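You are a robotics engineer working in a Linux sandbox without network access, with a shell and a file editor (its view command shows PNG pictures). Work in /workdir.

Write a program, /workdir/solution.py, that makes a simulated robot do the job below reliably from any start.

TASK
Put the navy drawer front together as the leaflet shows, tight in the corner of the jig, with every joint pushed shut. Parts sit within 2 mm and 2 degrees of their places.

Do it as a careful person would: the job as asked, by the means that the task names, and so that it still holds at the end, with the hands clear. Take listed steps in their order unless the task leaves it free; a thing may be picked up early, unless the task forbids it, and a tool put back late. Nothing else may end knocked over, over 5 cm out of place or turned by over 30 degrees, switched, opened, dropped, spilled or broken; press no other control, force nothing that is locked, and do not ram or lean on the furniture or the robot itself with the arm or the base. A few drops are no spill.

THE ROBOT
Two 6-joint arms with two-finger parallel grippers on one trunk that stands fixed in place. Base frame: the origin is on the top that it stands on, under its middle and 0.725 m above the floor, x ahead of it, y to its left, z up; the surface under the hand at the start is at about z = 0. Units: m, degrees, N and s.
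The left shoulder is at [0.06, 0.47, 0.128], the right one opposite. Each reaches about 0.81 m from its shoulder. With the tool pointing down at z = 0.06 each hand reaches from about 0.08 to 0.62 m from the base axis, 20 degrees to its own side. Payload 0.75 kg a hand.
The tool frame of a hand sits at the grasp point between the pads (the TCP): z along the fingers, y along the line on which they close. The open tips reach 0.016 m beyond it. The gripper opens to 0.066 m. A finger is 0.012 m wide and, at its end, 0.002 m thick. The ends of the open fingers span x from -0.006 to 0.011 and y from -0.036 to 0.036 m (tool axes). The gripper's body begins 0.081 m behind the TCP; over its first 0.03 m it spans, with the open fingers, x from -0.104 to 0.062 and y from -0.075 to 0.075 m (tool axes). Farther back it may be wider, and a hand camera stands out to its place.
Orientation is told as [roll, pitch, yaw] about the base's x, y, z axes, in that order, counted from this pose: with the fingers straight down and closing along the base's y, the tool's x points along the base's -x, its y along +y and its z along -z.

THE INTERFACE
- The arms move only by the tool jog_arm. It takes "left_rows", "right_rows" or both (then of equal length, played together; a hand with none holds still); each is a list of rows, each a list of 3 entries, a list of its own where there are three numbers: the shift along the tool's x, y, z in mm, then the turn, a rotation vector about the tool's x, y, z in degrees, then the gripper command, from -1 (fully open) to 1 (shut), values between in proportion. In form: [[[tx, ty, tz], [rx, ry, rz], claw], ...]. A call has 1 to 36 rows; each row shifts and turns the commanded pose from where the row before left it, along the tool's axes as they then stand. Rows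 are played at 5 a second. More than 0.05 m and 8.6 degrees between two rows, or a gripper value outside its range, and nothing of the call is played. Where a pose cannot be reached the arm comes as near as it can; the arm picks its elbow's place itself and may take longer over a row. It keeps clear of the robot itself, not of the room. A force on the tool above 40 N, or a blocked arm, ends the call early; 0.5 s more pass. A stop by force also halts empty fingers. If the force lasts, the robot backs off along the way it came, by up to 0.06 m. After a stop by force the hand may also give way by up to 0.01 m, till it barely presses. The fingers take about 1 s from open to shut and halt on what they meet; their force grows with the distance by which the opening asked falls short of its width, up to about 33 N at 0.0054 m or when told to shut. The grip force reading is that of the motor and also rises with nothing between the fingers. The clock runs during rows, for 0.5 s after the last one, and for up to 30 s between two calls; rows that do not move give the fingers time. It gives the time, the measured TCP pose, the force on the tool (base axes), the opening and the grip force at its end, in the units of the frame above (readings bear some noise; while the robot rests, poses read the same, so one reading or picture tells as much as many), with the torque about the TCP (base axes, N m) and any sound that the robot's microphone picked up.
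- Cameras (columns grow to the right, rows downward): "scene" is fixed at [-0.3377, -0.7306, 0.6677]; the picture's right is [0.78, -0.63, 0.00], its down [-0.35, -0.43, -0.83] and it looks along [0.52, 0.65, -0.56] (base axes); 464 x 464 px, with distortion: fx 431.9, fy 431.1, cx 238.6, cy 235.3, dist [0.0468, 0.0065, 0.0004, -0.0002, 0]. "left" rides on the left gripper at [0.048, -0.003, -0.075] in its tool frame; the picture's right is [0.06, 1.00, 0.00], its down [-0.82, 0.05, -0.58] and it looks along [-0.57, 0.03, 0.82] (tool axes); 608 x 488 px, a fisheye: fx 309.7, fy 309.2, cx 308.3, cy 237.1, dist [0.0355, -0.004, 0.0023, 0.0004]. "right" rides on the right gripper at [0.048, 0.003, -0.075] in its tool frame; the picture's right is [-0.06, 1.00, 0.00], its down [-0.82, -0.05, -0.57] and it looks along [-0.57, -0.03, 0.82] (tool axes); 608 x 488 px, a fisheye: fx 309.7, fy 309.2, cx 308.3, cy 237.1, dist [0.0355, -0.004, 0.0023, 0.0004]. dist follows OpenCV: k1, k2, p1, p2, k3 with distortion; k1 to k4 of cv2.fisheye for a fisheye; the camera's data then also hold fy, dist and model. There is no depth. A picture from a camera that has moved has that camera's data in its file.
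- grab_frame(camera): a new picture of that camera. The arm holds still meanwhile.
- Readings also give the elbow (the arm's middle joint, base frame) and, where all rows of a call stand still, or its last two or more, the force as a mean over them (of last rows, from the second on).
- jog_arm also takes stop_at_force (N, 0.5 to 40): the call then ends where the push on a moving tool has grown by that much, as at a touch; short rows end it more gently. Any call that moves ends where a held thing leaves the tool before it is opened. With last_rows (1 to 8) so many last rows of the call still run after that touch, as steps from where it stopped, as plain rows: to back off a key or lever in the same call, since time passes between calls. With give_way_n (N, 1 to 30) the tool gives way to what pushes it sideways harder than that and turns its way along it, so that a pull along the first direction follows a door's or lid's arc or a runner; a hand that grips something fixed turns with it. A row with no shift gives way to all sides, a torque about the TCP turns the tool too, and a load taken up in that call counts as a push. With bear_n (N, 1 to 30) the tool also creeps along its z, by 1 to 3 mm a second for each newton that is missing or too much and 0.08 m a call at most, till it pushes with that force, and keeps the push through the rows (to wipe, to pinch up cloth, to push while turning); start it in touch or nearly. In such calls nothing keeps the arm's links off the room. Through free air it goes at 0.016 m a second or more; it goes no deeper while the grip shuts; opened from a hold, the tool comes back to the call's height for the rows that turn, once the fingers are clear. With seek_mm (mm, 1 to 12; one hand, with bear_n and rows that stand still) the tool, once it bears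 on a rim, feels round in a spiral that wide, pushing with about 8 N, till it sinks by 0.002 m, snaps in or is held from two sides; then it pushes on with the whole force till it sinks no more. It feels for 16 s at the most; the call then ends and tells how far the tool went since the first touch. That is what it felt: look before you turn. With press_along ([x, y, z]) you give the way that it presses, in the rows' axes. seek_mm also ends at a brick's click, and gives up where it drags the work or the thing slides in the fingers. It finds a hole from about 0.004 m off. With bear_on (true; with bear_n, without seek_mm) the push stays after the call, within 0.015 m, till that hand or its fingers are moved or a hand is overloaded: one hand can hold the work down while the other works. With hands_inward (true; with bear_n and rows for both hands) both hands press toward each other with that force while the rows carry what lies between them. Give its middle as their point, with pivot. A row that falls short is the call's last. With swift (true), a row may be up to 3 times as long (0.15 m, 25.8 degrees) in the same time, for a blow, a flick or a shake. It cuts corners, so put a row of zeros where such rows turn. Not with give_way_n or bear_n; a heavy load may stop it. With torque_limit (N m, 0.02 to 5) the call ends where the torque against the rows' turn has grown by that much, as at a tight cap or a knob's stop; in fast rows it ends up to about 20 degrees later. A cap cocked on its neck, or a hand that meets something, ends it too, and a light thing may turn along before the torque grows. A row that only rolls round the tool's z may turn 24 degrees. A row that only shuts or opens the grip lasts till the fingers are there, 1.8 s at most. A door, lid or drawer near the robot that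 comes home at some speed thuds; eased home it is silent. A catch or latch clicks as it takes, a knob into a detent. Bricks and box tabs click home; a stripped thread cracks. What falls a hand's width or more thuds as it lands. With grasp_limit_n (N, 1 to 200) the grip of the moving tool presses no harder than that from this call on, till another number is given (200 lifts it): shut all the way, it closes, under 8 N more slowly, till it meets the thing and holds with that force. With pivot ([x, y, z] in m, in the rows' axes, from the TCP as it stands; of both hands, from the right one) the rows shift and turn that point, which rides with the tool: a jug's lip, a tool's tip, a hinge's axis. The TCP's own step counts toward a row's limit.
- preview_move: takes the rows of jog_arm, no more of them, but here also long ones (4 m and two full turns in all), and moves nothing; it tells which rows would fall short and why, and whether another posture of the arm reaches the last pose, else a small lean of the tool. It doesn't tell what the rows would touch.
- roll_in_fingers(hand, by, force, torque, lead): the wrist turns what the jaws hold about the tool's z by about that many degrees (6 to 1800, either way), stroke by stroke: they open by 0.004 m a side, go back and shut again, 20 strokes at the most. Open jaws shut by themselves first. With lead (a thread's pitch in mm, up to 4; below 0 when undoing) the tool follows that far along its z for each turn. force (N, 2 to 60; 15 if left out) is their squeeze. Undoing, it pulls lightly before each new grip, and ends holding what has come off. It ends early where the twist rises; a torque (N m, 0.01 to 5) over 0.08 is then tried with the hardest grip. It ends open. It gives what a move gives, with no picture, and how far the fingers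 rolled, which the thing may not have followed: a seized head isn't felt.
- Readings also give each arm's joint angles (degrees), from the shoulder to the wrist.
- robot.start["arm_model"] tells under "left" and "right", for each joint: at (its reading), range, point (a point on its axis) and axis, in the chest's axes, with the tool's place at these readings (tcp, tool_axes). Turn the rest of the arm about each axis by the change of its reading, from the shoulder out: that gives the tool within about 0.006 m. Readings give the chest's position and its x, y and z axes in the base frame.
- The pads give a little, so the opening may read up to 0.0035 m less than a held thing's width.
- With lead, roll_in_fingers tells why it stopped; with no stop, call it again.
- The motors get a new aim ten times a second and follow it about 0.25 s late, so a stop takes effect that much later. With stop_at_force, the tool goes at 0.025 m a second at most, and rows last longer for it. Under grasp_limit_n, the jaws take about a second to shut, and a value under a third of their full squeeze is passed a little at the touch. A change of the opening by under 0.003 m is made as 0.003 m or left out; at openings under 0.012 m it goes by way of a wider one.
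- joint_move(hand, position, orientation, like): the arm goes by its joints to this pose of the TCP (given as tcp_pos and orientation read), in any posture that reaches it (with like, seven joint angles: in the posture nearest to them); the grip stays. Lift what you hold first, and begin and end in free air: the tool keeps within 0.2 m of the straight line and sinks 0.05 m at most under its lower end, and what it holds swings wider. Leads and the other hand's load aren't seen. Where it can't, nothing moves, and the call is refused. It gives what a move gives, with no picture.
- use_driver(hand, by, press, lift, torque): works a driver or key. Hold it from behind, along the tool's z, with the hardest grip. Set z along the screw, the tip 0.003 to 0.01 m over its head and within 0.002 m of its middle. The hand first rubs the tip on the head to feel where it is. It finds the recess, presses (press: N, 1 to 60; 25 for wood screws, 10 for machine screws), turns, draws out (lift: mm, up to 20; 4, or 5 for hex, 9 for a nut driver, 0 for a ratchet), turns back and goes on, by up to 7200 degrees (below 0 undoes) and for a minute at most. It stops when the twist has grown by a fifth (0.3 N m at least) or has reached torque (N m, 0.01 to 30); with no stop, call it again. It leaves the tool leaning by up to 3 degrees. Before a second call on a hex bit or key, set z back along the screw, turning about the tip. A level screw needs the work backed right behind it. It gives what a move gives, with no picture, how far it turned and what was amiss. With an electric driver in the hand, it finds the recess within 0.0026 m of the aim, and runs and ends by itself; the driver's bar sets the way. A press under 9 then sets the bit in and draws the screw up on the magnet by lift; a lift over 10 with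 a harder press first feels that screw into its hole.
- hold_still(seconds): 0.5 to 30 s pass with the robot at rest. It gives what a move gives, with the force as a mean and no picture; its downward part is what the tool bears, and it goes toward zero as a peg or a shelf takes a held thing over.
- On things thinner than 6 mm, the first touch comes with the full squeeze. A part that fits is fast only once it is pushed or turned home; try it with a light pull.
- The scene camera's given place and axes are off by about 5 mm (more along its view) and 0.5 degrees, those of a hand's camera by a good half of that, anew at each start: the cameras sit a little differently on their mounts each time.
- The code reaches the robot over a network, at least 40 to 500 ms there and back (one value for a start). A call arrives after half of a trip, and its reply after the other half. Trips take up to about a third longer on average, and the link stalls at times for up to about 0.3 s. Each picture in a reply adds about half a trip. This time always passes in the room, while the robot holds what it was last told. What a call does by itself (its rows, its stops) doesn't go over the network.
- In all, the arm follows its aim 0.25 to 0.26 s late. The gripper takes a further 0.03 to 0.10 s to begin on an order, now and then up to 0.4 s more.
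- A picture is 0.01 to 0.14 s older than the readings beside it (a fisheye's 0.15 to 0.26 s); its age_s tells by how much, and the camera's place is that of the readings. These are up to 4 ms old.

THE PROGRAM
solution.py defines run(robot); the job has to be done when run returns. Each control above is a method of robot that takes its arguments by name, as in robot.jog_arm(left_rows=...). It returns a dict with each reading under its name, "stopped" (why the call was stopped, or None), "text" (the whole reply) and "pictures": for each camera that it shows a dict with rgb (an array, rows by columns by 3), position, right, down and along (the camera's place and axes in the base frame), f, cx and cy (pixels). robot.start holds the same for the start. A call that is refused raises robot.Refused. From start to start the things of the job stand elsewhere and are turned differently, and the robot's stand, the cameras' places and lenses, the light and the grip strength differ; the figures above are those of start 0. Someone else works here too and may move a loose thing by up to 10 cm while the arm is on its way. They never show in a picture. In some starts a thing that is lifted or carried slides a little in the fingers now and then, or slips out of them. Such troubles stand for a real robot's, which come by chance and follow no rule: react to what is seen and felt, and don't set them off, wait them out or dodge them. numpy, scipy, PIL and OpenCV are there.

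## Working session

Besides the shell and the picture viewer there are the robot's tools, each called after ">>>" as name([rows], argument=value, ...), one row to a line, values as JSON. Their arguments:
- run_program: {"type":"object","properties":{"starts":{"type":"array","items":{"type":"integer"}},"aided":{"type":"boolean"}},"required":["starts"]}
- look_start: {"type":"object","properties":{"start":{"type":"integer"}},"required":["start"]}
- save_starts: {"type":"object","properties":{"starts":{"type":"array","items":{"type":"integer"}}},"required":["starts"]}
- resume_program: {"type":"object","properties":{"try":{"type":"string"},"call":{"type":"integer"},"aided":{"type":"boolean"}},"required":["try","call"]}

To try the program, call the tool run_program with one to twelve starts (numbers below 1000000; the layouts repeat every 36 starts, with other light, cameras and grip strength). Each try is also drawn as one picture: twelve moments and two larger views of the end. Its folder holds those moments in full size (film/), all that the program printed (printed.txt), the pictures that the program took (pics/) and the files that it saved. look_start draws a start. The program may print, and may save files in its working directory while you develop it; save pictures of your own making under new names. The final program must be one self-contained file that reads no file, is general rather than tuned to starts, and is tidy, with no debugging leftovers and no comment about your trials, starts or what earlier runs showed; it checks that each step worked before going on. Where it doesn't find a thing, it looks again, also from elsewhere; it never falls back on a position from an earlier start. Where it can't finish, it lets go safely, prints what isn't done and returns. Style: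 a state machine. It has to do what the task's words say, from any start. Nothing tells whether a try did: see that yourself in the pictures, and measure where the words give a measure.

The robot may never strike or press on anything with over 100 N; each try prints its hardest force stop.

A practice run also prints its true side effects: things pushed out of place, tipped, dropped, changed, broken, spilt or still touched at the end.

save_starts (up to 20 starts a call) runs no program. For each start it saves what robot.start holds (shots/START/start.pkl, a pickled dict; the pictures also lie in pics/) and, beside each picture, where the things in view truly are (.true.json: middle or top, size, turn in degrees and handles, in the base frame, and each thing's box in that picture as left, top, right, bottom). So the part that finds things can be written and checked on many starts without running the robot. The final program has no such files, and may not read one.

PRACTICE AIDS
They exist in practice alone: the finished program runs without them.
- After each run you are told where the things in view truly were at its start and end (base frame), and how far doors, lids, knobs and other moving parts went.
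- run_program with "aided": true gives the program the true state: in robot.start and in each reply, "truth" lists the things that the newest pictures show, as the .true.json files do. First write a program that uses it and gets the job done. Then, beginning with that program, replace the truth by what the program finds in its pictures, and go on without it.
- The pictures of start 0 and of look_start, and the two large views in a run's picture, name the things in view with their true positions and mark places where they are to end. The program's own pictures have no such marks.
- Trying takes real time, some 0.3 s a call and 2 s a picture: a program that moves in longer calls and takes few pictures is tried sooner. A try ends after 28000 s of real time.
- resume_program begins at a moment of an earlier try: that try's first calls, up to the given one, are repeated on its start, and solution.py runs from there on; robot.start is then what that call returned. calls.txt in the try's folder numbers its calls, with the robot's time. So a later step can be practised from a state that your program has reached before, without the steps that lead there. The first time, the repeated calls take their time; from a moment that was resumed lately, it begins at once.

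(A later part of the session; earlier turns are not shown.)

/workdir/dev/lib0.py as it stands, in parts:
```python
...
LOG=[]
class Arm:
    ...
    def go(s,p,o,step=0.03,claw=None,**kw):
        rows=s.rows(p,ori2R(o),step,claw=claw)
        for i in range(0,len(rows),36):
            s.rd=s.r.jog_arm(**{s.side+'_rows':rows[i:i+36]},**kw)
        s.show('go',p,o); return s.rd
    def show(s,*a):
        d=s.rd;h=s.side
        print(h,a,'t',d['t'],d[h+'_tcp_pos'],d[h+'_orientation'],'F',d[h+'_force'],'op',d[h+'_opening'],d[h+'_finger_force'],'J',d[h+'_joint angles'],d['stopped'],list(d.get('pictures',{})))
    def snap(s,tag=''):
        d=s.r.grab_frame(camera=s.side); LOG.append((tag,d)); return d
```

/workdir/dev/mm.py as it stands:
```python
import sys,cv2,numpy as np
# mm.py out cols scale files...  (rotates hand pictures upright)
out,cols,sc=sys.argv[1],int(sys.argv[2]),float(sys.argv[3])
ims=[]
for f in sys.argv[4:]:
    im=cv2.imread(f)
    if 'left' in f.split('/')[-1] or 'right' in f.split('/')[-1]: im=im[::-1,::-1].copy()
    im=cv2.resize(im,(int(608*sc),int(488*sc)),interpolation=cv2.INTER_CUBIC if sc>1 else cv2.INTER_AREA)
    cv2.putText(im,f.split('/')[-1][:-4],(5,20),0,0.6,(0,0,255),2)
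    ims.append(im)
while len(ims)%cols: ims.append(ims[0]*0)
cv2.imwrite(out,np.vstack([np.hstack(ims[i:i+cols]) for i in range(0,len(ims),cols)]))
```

View /workdir/v/a.png

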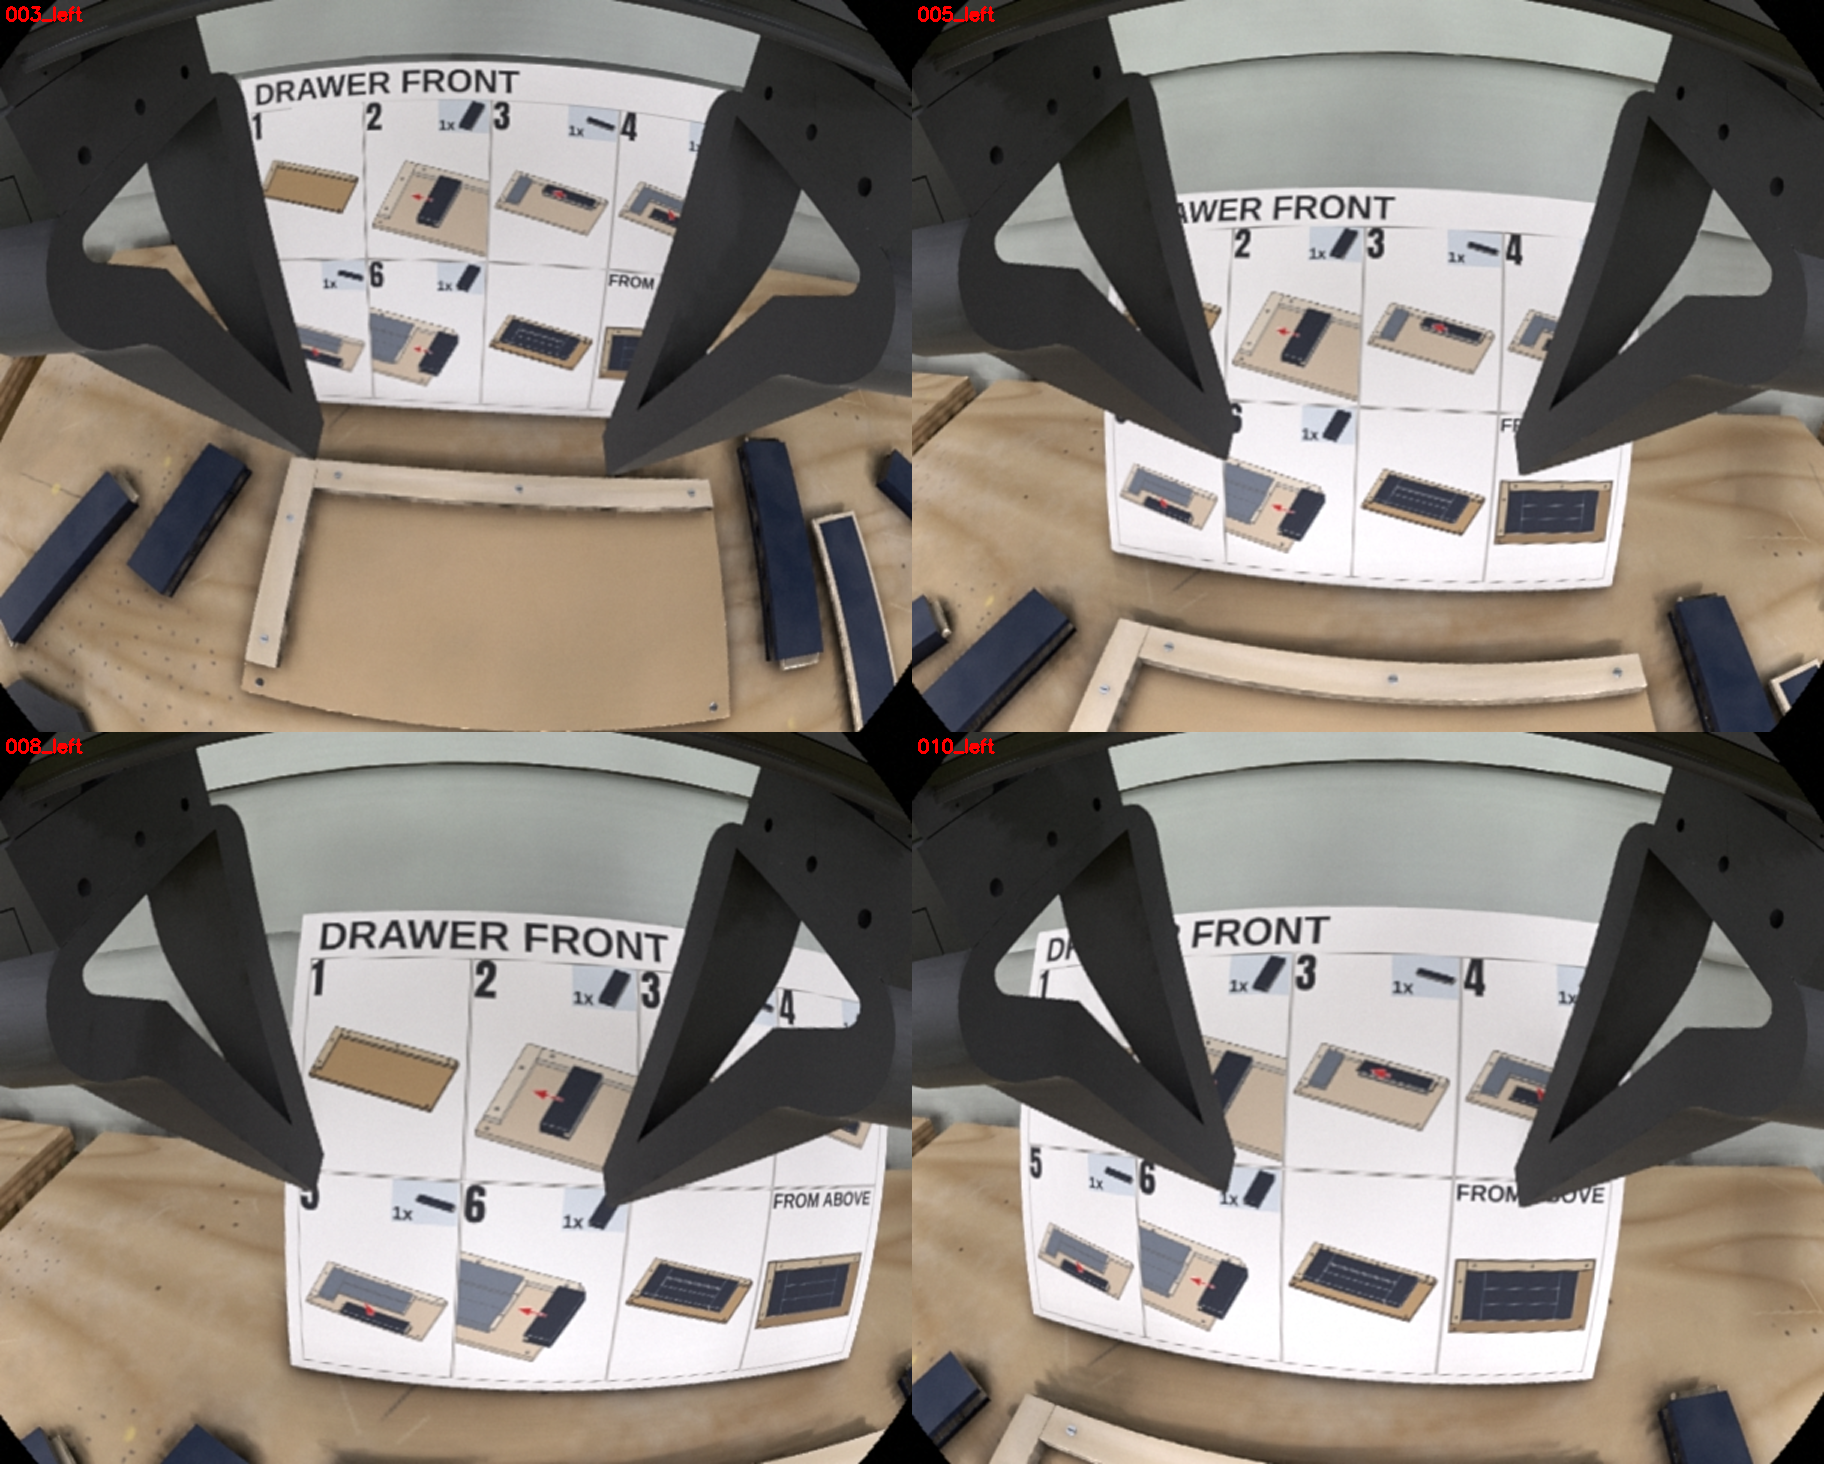

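View /workdir/v/b.png

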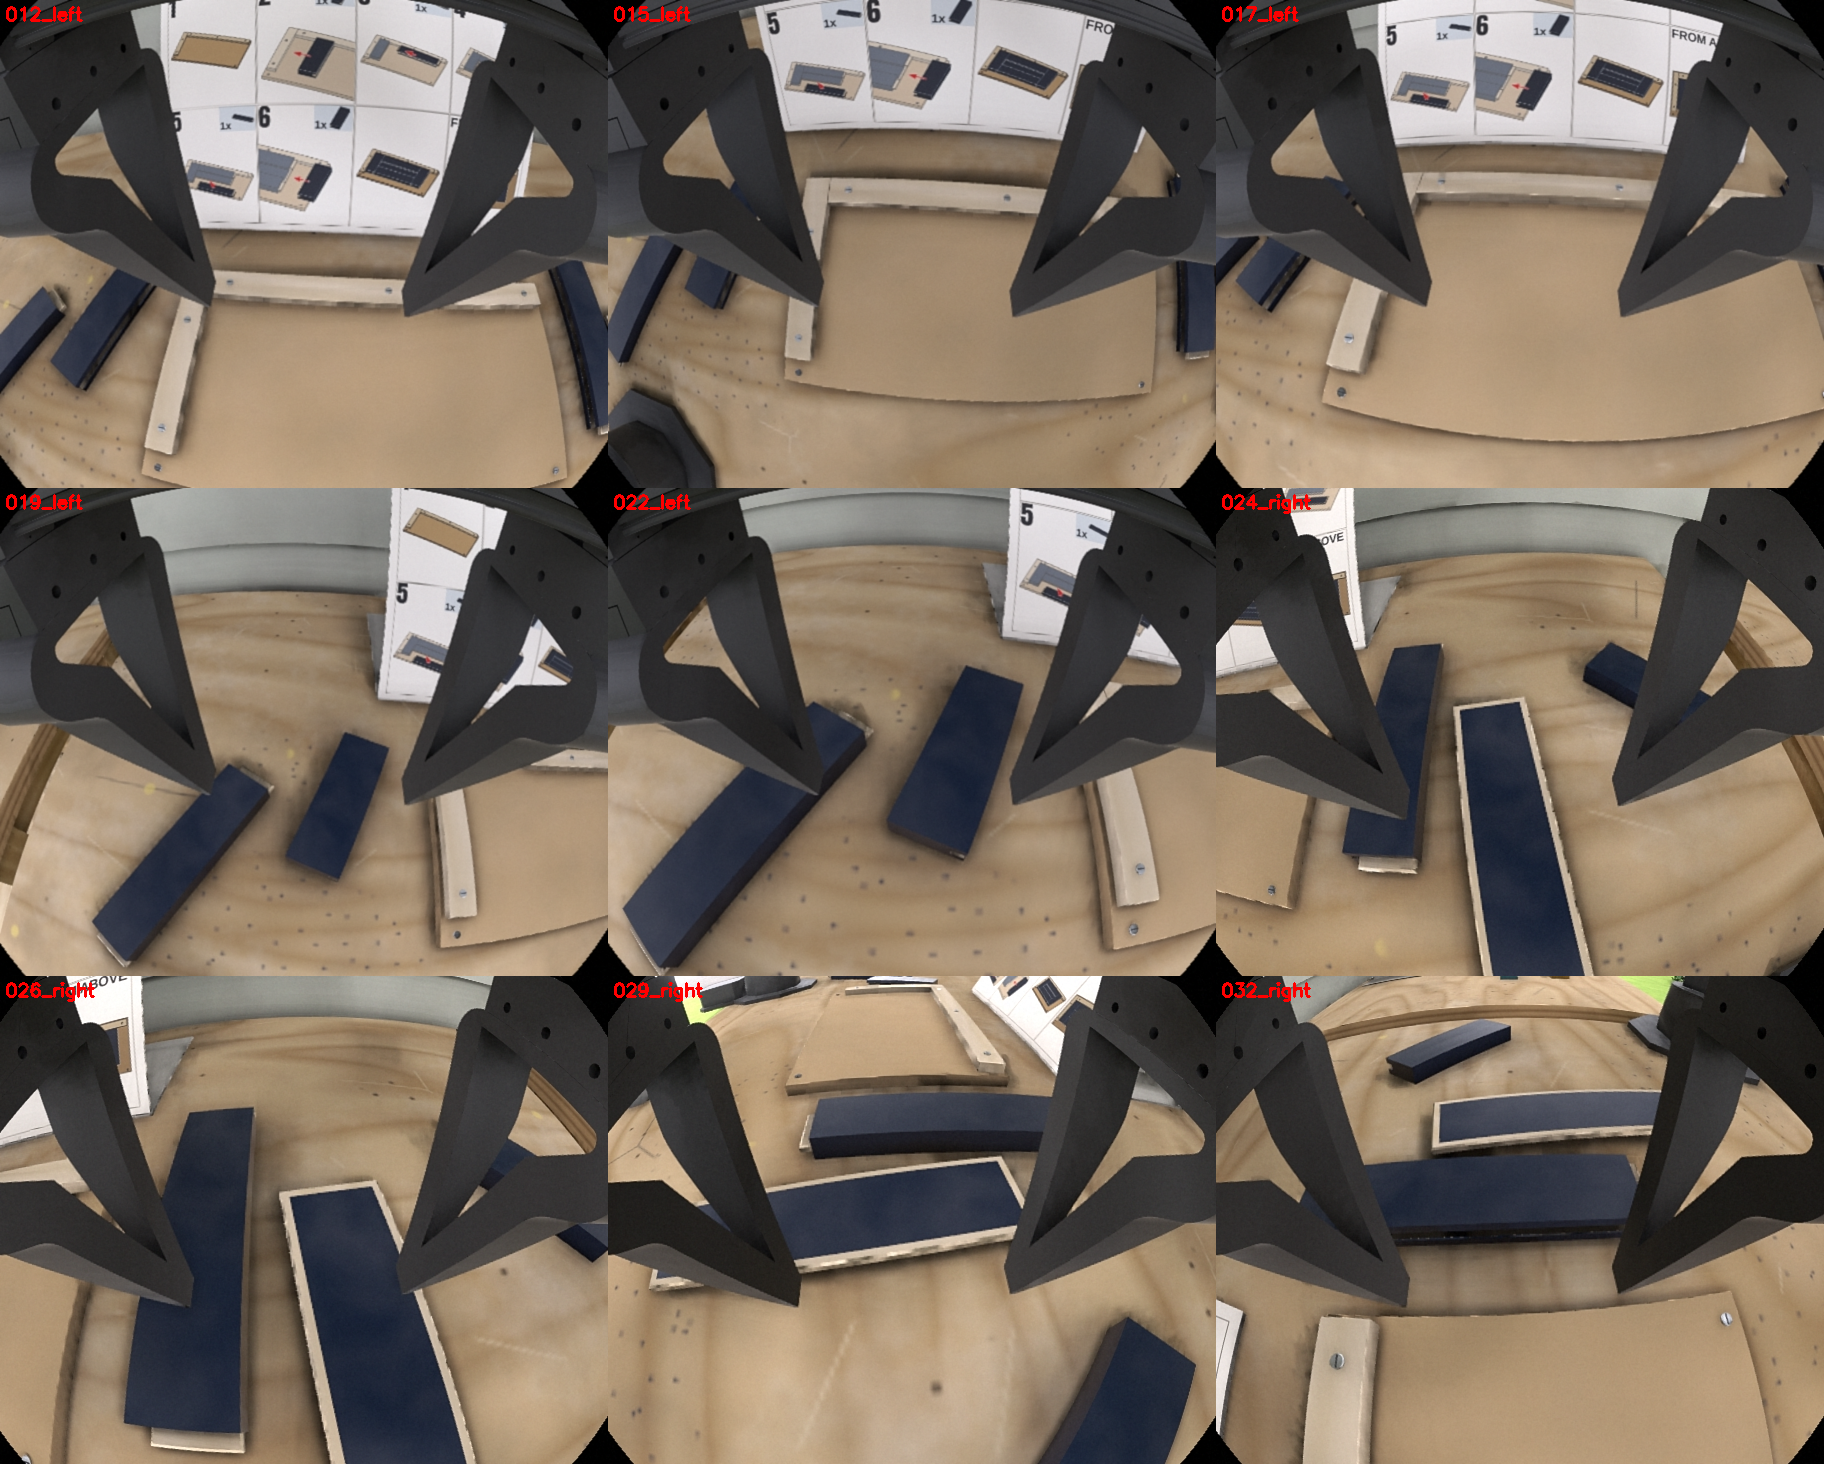

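```bash
cd /workdir; cat dev/lib0.py > solution.py; cat >> solution.py <<'E'
def run(robot):
    L=Arm(robot,'left');R=Arm(robot,'right')
    def v(A,p,o,tag):
        A.go(p,o); d=A.snap(tag); LOG[-1]=(tag,d,A.rd)
    v(L,[0.25,0.36,0.15],[0,0,0],'')
    v(L,[0.25,0.39,0.05],[0,-30,-20],'stile end')
    v(L,[0.28,0.385,0.045],[0,-40,-20],'stile end')
    L.go([0.28,0.36,0.12],[0,0,0])
    v(L,[0.33,0.26,0.07],[0,0,70],'stile side')
    v(L,[0.34,0.30,0.055],[0,-30,70],'stile side')
    L.go([0.30,0.2,0.12],[0,0,0])
    v(L,[0.30,0.14,0.05],[0,-30,45],'corner')
    v(L,[0.33,0.16,0.05],[0,0,45],'corner')
    v(L,[0.2,0.22,0.04],[0,-30,0],'board')
    v(L,[0.28,0.20,0.2],[0,20,0],'board')
    v(L,[0.28,0.12,0.25],[0,20,-45],'board')
    v(L,[0.30,0.10,0.15],[0,10,-90],'board')
    L.go([0.25,0.35,0.2],[0,0,0])
    R.go([0.2,-0.16,0.12],[0,0,0])
    v(R,[0.21,-0.174,0.045],[0,-30,0],'rail end')
    v(R,[0.22,-0.14,0.045],[0,-35,-30],'rail end')
    R.go([0.2,-0.2,0.12],[0,0,0])
    v(R,[0.42,-0.31,0.05],[0,0,120],'panel end')
    v(R,[0.42,-0.31,0.04],[0,-40,120],'panel end')
    v(R,[0.28,-0.33,0.04],[0,-45,90],'panel side')
    v(R,[0.35,-0.22,0.1],[0,30,0],'top')
    v(R,[0.35,-0.10,0.06],[0,-30,90],'board')
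    v(R,[0.32,-0.08,0.2],[0,0,90],'board')
    v(R,[0.32,-0.05,0.15],[0,20,45],'board')
    for c in (-0.5,0,0.5,1):
        R.claw=c; R.rd=robot.jog_arm(right_rows=[[[0,0,0],[0,0,0],c]]); R.show(c); d=R.snap(); LOG[-1]=('claw',d,R.rd)
    pickle.dump(LOG,open('log.pkl','wb'))
E
```

```text
(no output)
```

>>> run_program(starts=[1], aided=true)

```text
start 1: the program ran to its end; ended at 64 s after 53 calls; force stops 0; side effects: none; picture: runs/005_start1/film.png
truly, at the start (base frame, m): short stile middle [0.403, -0.399, 0.01], turned -133.0 degrees; short stile middle [0.368, 0.358, 0.01], turned 160.0 degrees; long rail middle [0.295, 0.498, 0.01], turned -30.0 degrees; long rail middle [0.376, -0.174, 0.01], turned 0.0 degrees; center panel middle [0.293, -0.258, 0.006], turned 6.0 degrees; leaflet middle [0.602, 0.106, 0.133], turned -90.0 degrees
truly, at the end (base frame, m): short stile middle [0.403, -0.399, 0.01], turned -133.0 degrees; short stile middle [0.368, 0.358, 0.01], turned 160.0 degrees; long rail middle [0.295, 0.498, 0.01], turned -30.0 degrees; long rail middle [0.376, -0.174, 0.01], turned 0.0 degrees; center panel middle [0.293, -0.258, 0.006], turned 6.0 degrees; leaflet middle [0.602, 0.106, 0.133], turned -90.0 degrees
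.0] op 0.066 0.1 J [65.4, 0.8, 0.0, 110.2, -0.1, 69.3, 65.5] None []
right ('go', [0.21, -0.174, 0.045], [0, -30, 0]) t 35.7 [0.2117, -0.1726, 0.0499] [1.0, -30.1, -0.9] F [0.7, 0.7, 2.1] op 0.066 0.2 J [80.1, 3.4, 0.0, 128.7, -40.4, 49.3, 108.0] None []
right ('go', [0.22, -0.14, 0.045], [0, -35, -30]) t 37.4 [0.22, -0.141, 0.0467] [0.5, -35.2, -29.8] F [-0.7, -4.2, 1.3] op 0.066 0.0 J [81.3, 18.5, 0.0, 109.2, -35.2, 69.9, 128.5] None []
right ('go', [0.2, -0.2, 0.12], [0, 0, 0]) t 39.5 [0.2008, -0.1976, 0.1192] [0.3, -0.6, -0.2] F [1.5, 4.8, 0.3] op 0.066 0.0 J [62.9, -6.2, 0.0, 118.4, -0.4, 67.2, 63.2] None []
right ('go', [0.42, -0.31, 0.05], [0, 0, 120]) t 43.7 [0.4151, -0.3086, 0.0497] [0.0, -0.6, 119.8] F [-4.1, -1.2, 0.6] op 0.066 0.0 J [24.2, 14.5, 0.0, 106.4, 0.6, 59.1, -96.0] None []
right ('go', [0.42, -0.31, 0.04], [0, -40, 120]) t 45.6 [0.4174, -0.3074, 0.0393] [0.2, -40.4, 120.2] F [-4.7, -0.3, 1.4] op 0.066 0.1 J [6.9, 26.1, 0.0, 100.6, 37.8, 75.6, -130.5] None []
right ('go', [0.28, -0.33, 0.04], [0, -45, 90]) t 47.4 [0.2809, -0.3256, 0.0392] [0.5, -46.1, 90.4] F [3.1, 0.4, -1.9] op 0.066 0.1 J [0.1, -0.2, 0.0, 146.8, 61.4, 55.1, -137.4] None []
right ('go', [0.35, -0.22, 0.1], [0, 30, 0]) t 51.3 [0.3493, -0.2216, 0.1005] [0.8, 29.7, 0.7] F [-4.8, -3.5, -1.3] op 0.066 0.1 J [32.5, 24.4, 0.0, 85.6, 15.9, 95.3, 29.9] None []
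right ('go', [0.35, -0.1, 0.06], [0, -30, 90]) t 55.0 [0.3513, -0.1002, 0.0612] [0.0, -30.0, 89.8] F [3.3, 2.8, 0.9] op 0.066 0.1 J [42.8, 17.1, 0.0, 105.8, 34.0, 40.8, -70.0] None []
right ('go', [0.32, -0.08, 0.2], [0, 0, 90]) t 56.7 [0.3191, -0.0819, 0.2004] [0.1, -0.3, 90.2] F [-3.8, -6.2, -3.2] op 0.066 0.1 J [56.2, 21.7, 0.0, 65.3, 0.2, 92.8, -34.0] None []
right ('go', [0.32, -0.05, 0.15], [0, 20, 45]) t 59.0 [0.3186, -0.0491, 0.1511] [0.0, 19.7, 45.9] F [-5.8, -9.0, -2.0] op 0.066 0.1 J [56.9, 49.3, 0.0, 29.0, 4.3, 121.0, 12.6] None []
right (-0.5,) t 60.1 [0.3189, -0.0489, 0.151] [-0.1, 19.9, 45.7] F [-6.5, -9.8, -2.5] op 0.05 0.1 J [56.9, 49.7, 0.0, 28.3, 4.4, 121.5, 12.9] None []
right (0,) t 61.2 [0.3188, -0.0489, 0.1503] [-0.2, 20.0, 45.5] F [-5.8, -9.5, -2.2] op 0.033 0.0 J [56.9, 50.2, 0.0, 27.6, 4.4, 121.9, 13.1] None []
right (0.5,) t 62.3 [0.3183, -0.0474, 0.15] [0.2, 20.0, 45.6] F [2.4, 3.5, 1.7] op 0.017 0.1 J [56.9, 50.2, 0.0, 27.7, 4.8, 121.7, 13.2] None []
right (1,) t 63.4 [0.3184, -0.0475, 0.1499] [0.2, 20.0, 45.5] F [0.3, 1.6, 1.4] op 0.0 23.8 J [56.9, 50.2, 0.0, 27.7, 4.8, 121.7, 13.2] None []
```

```bash
cd /workdir; P=runs/005_start1/pics; ls $P/*.png | xargs -n1 basename | tr '\n' ' '; cat > dev/mg.py <<'E'
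import sys,cv2,numpy as np
# like mm.py with gamma lift
out,cols,sc=sys.argv[1],int(sys.argv[2]),float(sys.argv[3])
ims=[]
for f in sys.argv[4:]:
    im=cv2.imread(f)
    im=(255*(im/255.)**0.55).astype(np.uint8)
    if 'left' in f.split('/')[-1] or 'right' in f.split('/')[-1]: im=im[::-1,::-1].copy()
    im=cv2.resize(im,(int(608*sc),int(488*sc)),interpolation=cv2.INTER_CUBIC if sc>1 else cv2.INTER_AREA)
    cv2.putText(im,f.split('/')[-1][:-4],(5,20),0,0.6,(0,0,255),2)
    ims.append(im)
while len(ims)%cols: ims.append(ims[0]*0)
cv2.imwrite(out,np.vstack([np.hstack(ims[i:i+cols]) for i in range(0,len(ims),cols)]))
E
F=($(ls $P/*.png | grep -v 000_)); python3 dev/mg.py v/a.png 3 1 ${F[@]:1:6} ${F[@]:11:3};  python3 dev/mg.py v/b.png 3 0.8 ${F[@]:14:2} ${F[@]:17:1} ${F[@]:21:3}
```

```text
000_left.png 000_right.png 000_scene.png 002_left.png 004_left.png 007_left.png 010_left.png 013_left.png 017_left.png 019_left.png 021_left.png 024_left.png 026_left.png 028_left.png 033_right.png 036_right.png 040_right.png 042_right.png 044_right.png 047_right.png 049_right.png 052_right.png 054_right.png 056_right.png 058_right.png 061_right.png 063_right.png 
```

View /workdir/v/a.png

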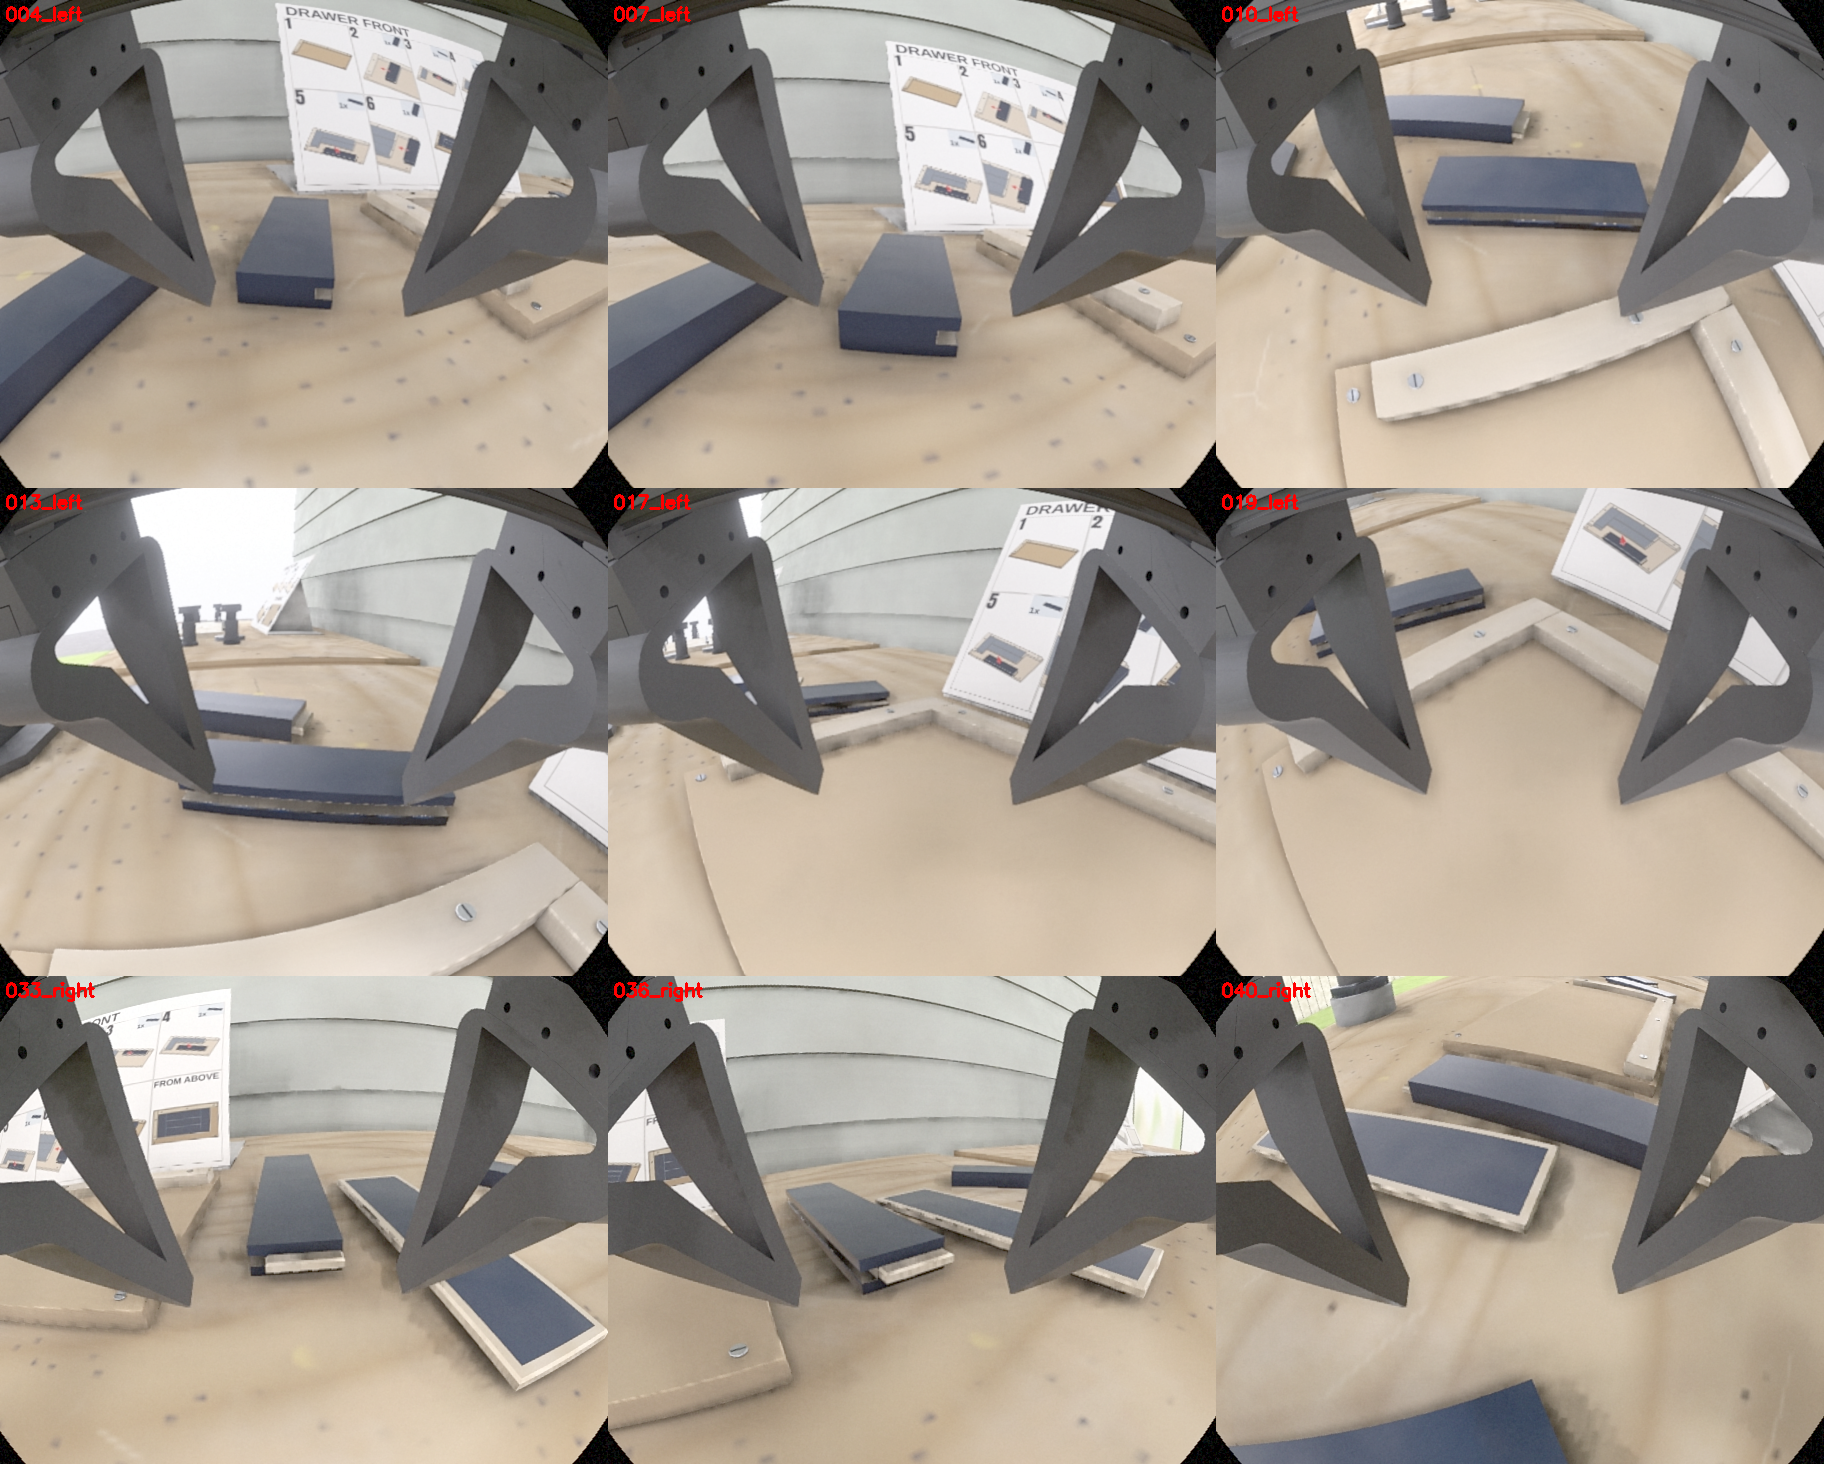

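View /workdir/v/b.png

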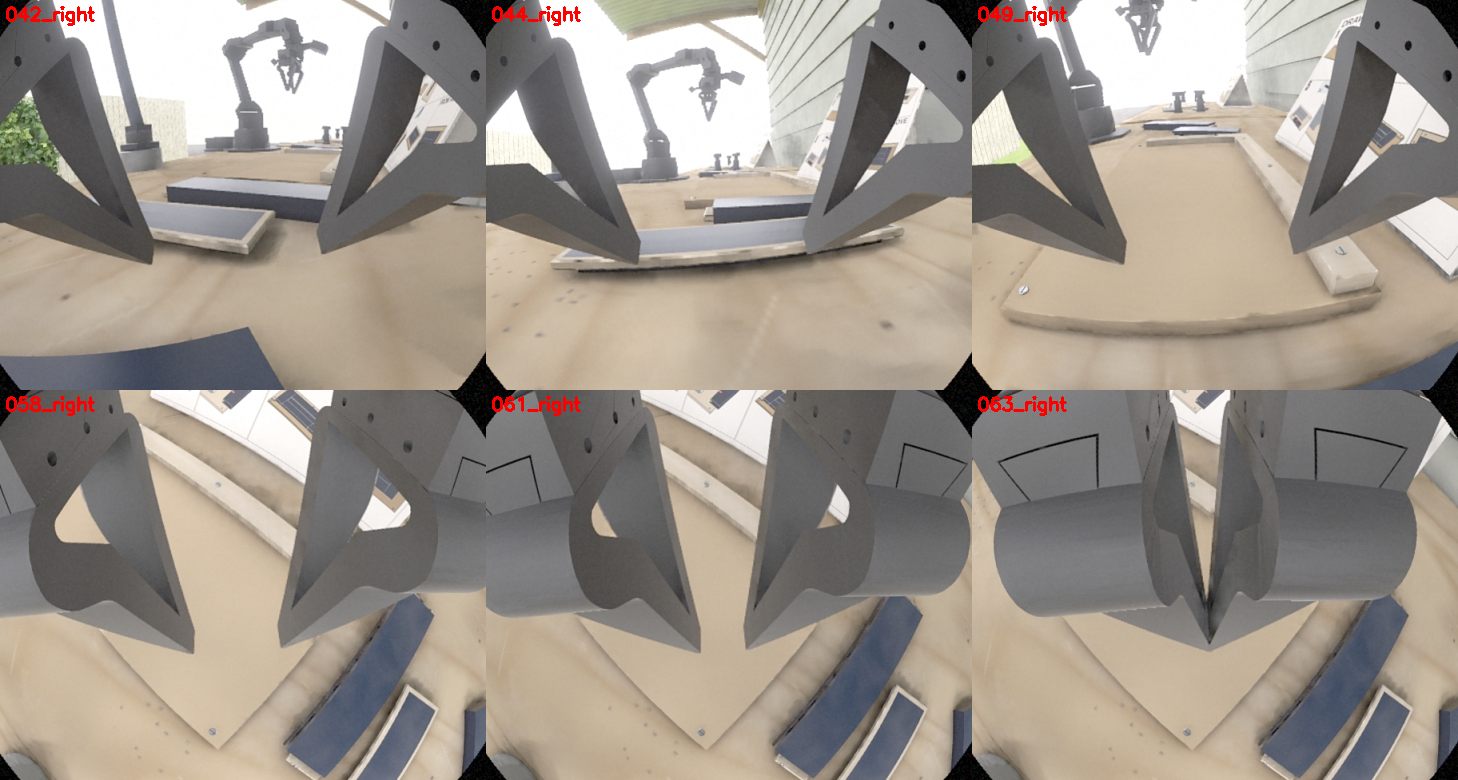

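```bash
cd /workdir; cat > dev/geo.py <<'E'
import numpy as np, cv2, pickle
from scipy.spatial.transform import Rotation as Rot
def camT(p):
    R=np.array([p['right'],p['down'],p['along']],float).T
    u,s,vt=np.linalg.svd(R); T=np.eye(4); T[:3,:3]=u@vt; T[:3,3]=p['position']; return T
def proj(p,T,X):
    Y=(np.asarray(X)-T[:3,3])@T[:3,:3]
    k=p['dist']
    if p['model']=='fisheye':
        r=np.hypot(Y[...,0],Y[...,1])+1e-12; th=np.arctan2(r,Y[...,2]); t2=th*th
        d=th*(1+t2*(k[0]+t2*(k[1]+t2*(k[2]+t2*k[3]))))/r
        return np.stack([p['cx']+p['f']*d*Y[...,0],p['cy']+p['fy']*d*Y[...,1]],-1)
    x=Y[...,0]/Y[...,2];y=Y[...,1]/Y[...,2];r2=x*x+y*y;g=1+r2*(k[0]+r2*(k[1]+r2*k[4]))
    return np.stack([p['cx']+p['f']*(x*g+2*k[2]*x*y+k[3]*(r2+2*x*x)),p['cy']+p['fy']*(y*g+k[2]*(r2+2*y*y)+2*k[3]*x*y)],-1)
def rays(p,uv):
    uv=np.asarray(uv,float);k=p['dist']
    x=(uv[...,0]-p['cx'])/p['f'];y=(uv[...,1]-p['cy'])/p['fy'];d=np.hypot(x,y)+1e-12;th=d.copy()
    for i in range(8):
        t2=th*th;th=d/(1+t2*(k[0]+t2*(k[1]+t2*(k[2]+t2*k[3]))))
    return np.stack([x/d*np.sin(th),y/d*np.sin(th),np.cos(th)],-1)
def poseT(x,y,z,yaw):
    T=np.eye(4);T[:3,:3]=Rot.from_euler('z',yaw,degrees=True).as_matrix();T[:3,3]=x,y,z;return T
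def boxedges(x0,x1,y0,y1,z0,z1):
    E=[]
    for z in (z0,z1):
        E+=[((x0,y0,z),(x1,y0,z)),((x0,y1,z),(x1,y1,z)),((x0,y0,z),(x0,y1,z)),((x1,y0,z),(x1,y1,z))]
    for x in(x0,x1):
        for y in(y0,y1):E.append(((x,y,z0),(x,y,z1)))
    return np.array(E,float)
def draw(im,p,T,E,To,col,sc=1):
    for a,b in E:
        X=a+(b-a)*np.linspace(0,1,20)[:,None];X=X@To[:3,:3].T+To[:3,3]
        Y=(X-T[:3,3])@T[:3,:3]; ok=Y[:,2]>0.2*np.linalg.norm(Y,axis=1)
        if ok.sum()<2: continue
        uv=(proj(p,T,X[ok])+0.5)*sc-0.5
        cv2.polylines(im,[np.round(uv*16).astype(np.int32)],False,col,1,cv2.LINE_AA,4)
def mont(ims,cols,fn):
    ims=list(ims)
    while len(ims)%cols: ims.append(ims[0]*0)
    cv2.imwrite(fn,np.vstack([np.hstack(ims[i:i+cols]) for i in range(0,len(ims),cols)])[...,::-1])
E
cat > dev/t1.py <<'E'
import sys; sys.path.insert(0,'dev')
from geo import *
import json
LOG=pickle.load(open('runs/005_start1/log.pkl','rb'))
tr=json.load(open('shots/1/pics/000_scene.true.json'))['things']
ims=[]
for i in (0,3,8,9,13,16):
    tag,d,rd=LOG[i]
    (c,p),=d['pictures'].items()
    im=p['rgb'].copy();T=camT(p)
    for t in tr[:5]:
        s=t['size'];draw(im,p,T,boxedges(-s[0]/2,s[0]/2,-s[1]/2,s[1]/2,0,s[2]),poseT(*t['centre'][:2],0,t['yaw']),(0,255,0))
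    ims.append(im[::-1,::-1])
mont(ims,3,'v/a.png')
import glob
for s in range(36):
    d=pickle.load(open(f'shots/{s}/start.pkl','rb'))
    out=[]
    for h in('left','right'):
        p=d['pictures'][h];T=camT(p)
        R=Rot.from_euler('xyz',d[h+'_orientation'],degrees=True).as_matrix()@np.diag([-1,1,-1.])
        out.append((np.round(R.T@(T[:3,3]-d[h+'_tcp_pos'])*1000,1),np.round(Rot.from_matrix(R.T@T[:3,:3]).as_euler('xyz',degrees=True),1),p['f'],p['cx'],p['cy'],p['dist'][0]))
    if s<8: print(s,*out[0],'|',*out[1])
E
python3 dev/t1.py
```

```text
0 [ 47.5  -2.2 -75.9] [-35.1  -0.1  86.5] 309.7 308.3 237.1 0.0355 | [ 47.8   2.9 -74.7] [-35.1   0.   93.4] 309.7 308.3 237.1 0.0355
1 [ 48.2  -2.6 -75.8] [-35.    0.   86.6] 309.7 308.3 237.1 0.0355 | [ 47.5   2.6 -75.1] [-35.1  -0.   93.4] 309.7 308.3 237.1 0.0355
2 [ 47.2  -2.8 -75.6] [-35.   -0.   86.6] 309.7 308.3 237.1 0.0355 | [ 47.8   3.1 -75.1] [-35.    0.   93.5] 309.7 308.3 237.1 0.0355
3 [ 48.5  -3.2 -76. ] [-35.1  -0.1  86.5] 309.7 308.3 237.1 0.0355 | [ 47.5   2.9 -74.8] [-35.1  -0.1  93.3] 309.7 308.3 237.1 0.0355
4 [ 47.1  -3.4 -76. ] [-35.1  -0.   86.5] 309.7 308.3 237.1 0.0355 | [ 47.5   3.2 -75. ] [-35.    0.1  93.3] 309.7 308.3 237.1 0.0355
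5 [ 46.8  -2.3 -76. ] [-35.1  -0.1  86.6] 309.7 308.3 237.1 0.0355 | [ 48.2   2.9 -74.8] [-35.1  -0.   93.5] 309.7 308.3 237.1 0.0355
6 [ 48.1  -3.4 -75.8] [-35.2   0.   86.5] 309.7 308.3 237.1 0.0355 | [ 47.3   2.8 -74.9] [-35.2   0.1  93.4] 309.7 308.3 237.1 0.0355
7 [ 46.9  -2.4 -75.8] [-35.1   0.1  86.5] 309.7 308.3 237.1 0.0355 | [ 47.8   2.7 -75.1] [-35.1   0.   93.4] 309.7 308.3 237.1 0.0355
```

View /workdir/v/a.png

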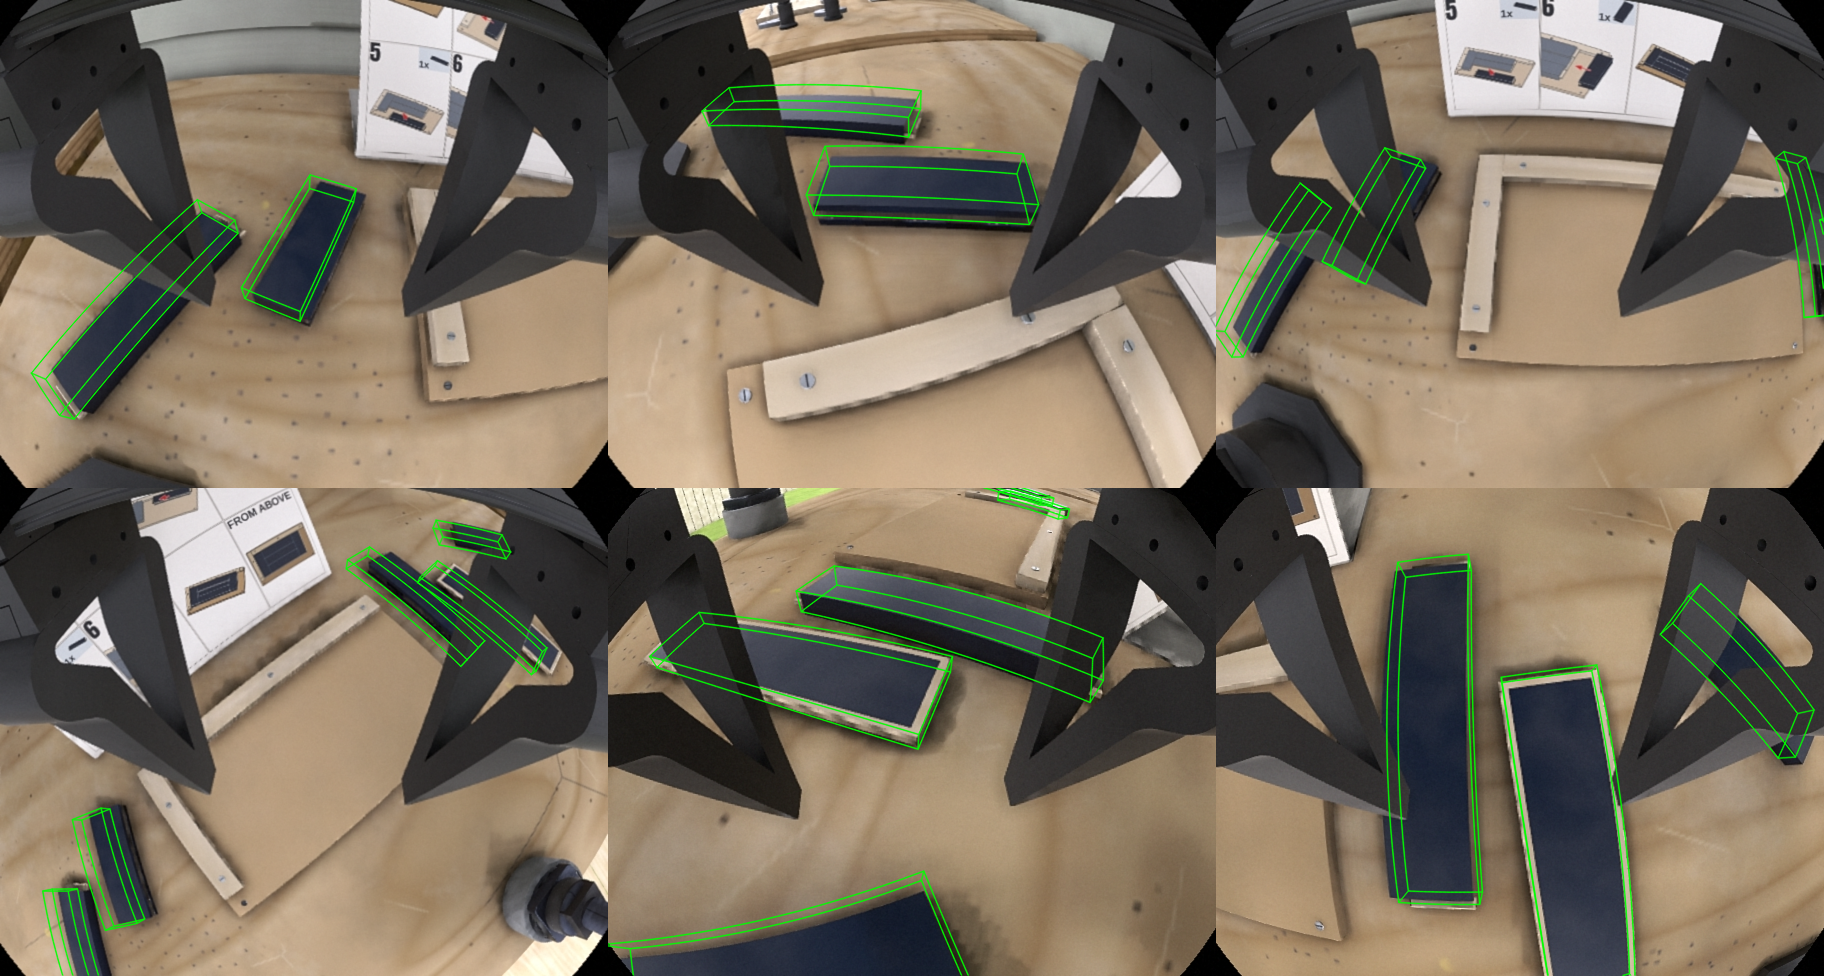

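```bash
cd /workdir; cat > dev/t2.py <<'E'
import sys; sys.path.insert(0,'dev')
from geo import *
LOG=pickle.load(open('runs/004_start1/log.pkl','rb'))
ims=[]
for i,z in ((0,0.022),(5,0.022)):
    tag,d=LOG[i]
    (c,p),=d['pictures'].items();T=camT(p)
    xs=np.arange(0.48,0.18,-0.0005);ys=np.arange(0.32,-0.16,-0.0005)
    X=np.stack(np.broadcast_arrays(xs[:,None],ys[None,:],z),-1)
    uv=proj(p,T,X).astype(np.float32)
    im=cv2.remap(p['rgb'],uv[...,0],uv[...,1],cv2.INTER_CUBIC)
    ims.append(im)
mont(ims,2,'v/a.png')
E
python3 dev/t2.py
```

```text
(no output)
```

View /workdir/v/a.png

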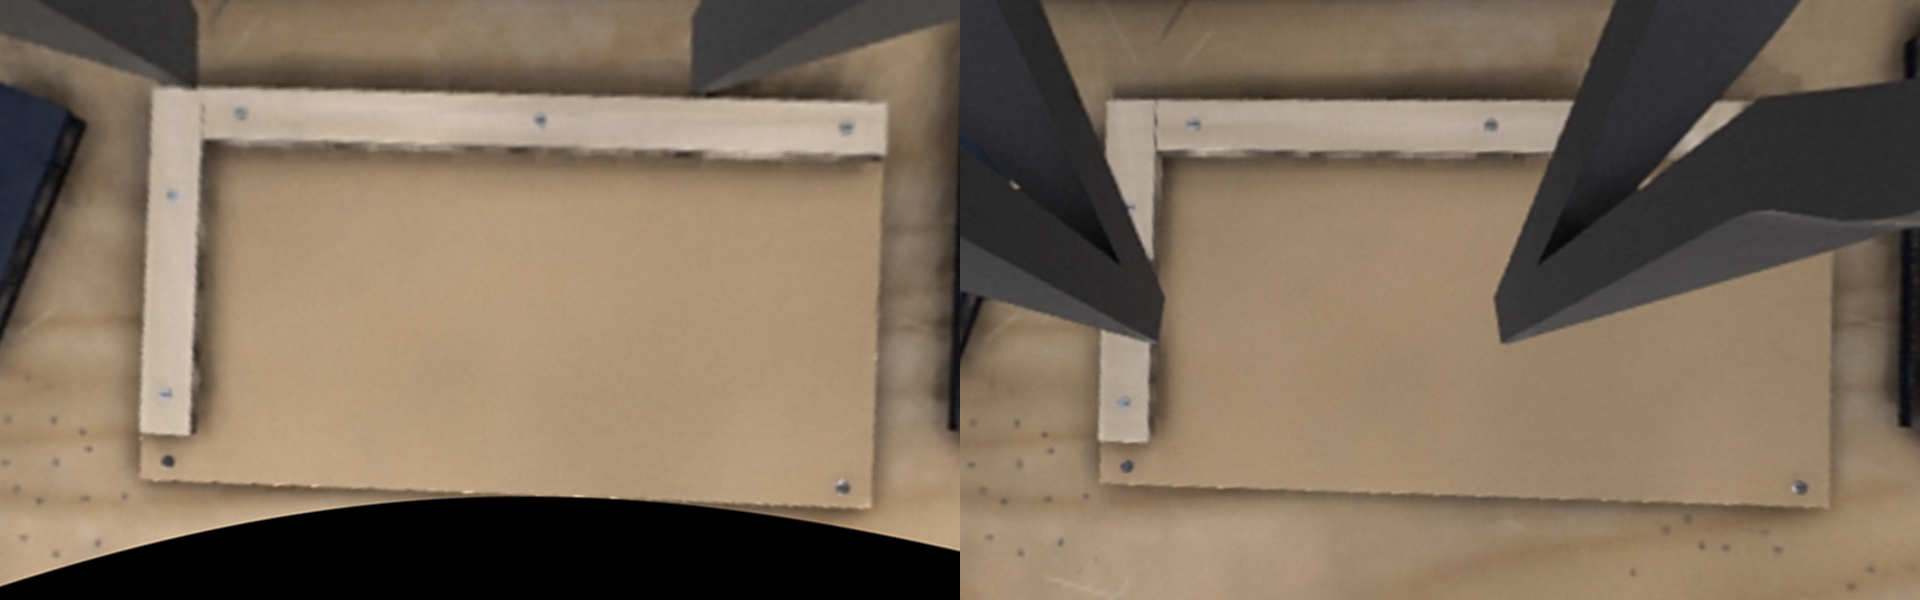

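```bash
cd /workdir; cat > dev/t3.py <<'E'
import sys; sys.path.insert(0,'dev')
from geo import *
LOG=pickle.load(open('runs/005_start1/log.pkl','rb'))
ims=[]
for i in (19,21):
    tag,d,rd=LOG[i]
    (c,p),=d['pictures'].items()
    print(i,rd['right_opening'])
    im=(255*(p['rgb']/255.)**0.5).astype(np.uint8)[130:488,:]
    im=cv2.resize(im,None,fx=2.5,fy=2.5,interpolation=cv2.INTER_CUBIC)
    for u in range(0,608,50):
        cv2.line(im,(int(u*2.5+0.75),0),(int(u*2.5+0.75),12),(255,0,0),1);cv2.putText(im,str(u),(int(u*2.5)+2,22),0,0.4,(255,0,0),1)
    for v in range(150,488,50):
        y=int((v-130)*2.5+0.75);cv2.line(im,(0,y),(12,y),(255,0,0),1);cv2.putText(im,str(v),(14,y+4),0,0.4,(255,0,0),1)
    ims.append(im)
mont(ims,1,'v/a.png')
E
python3 dev/t3.py
```

```text
19 0.066
21 0.033
```

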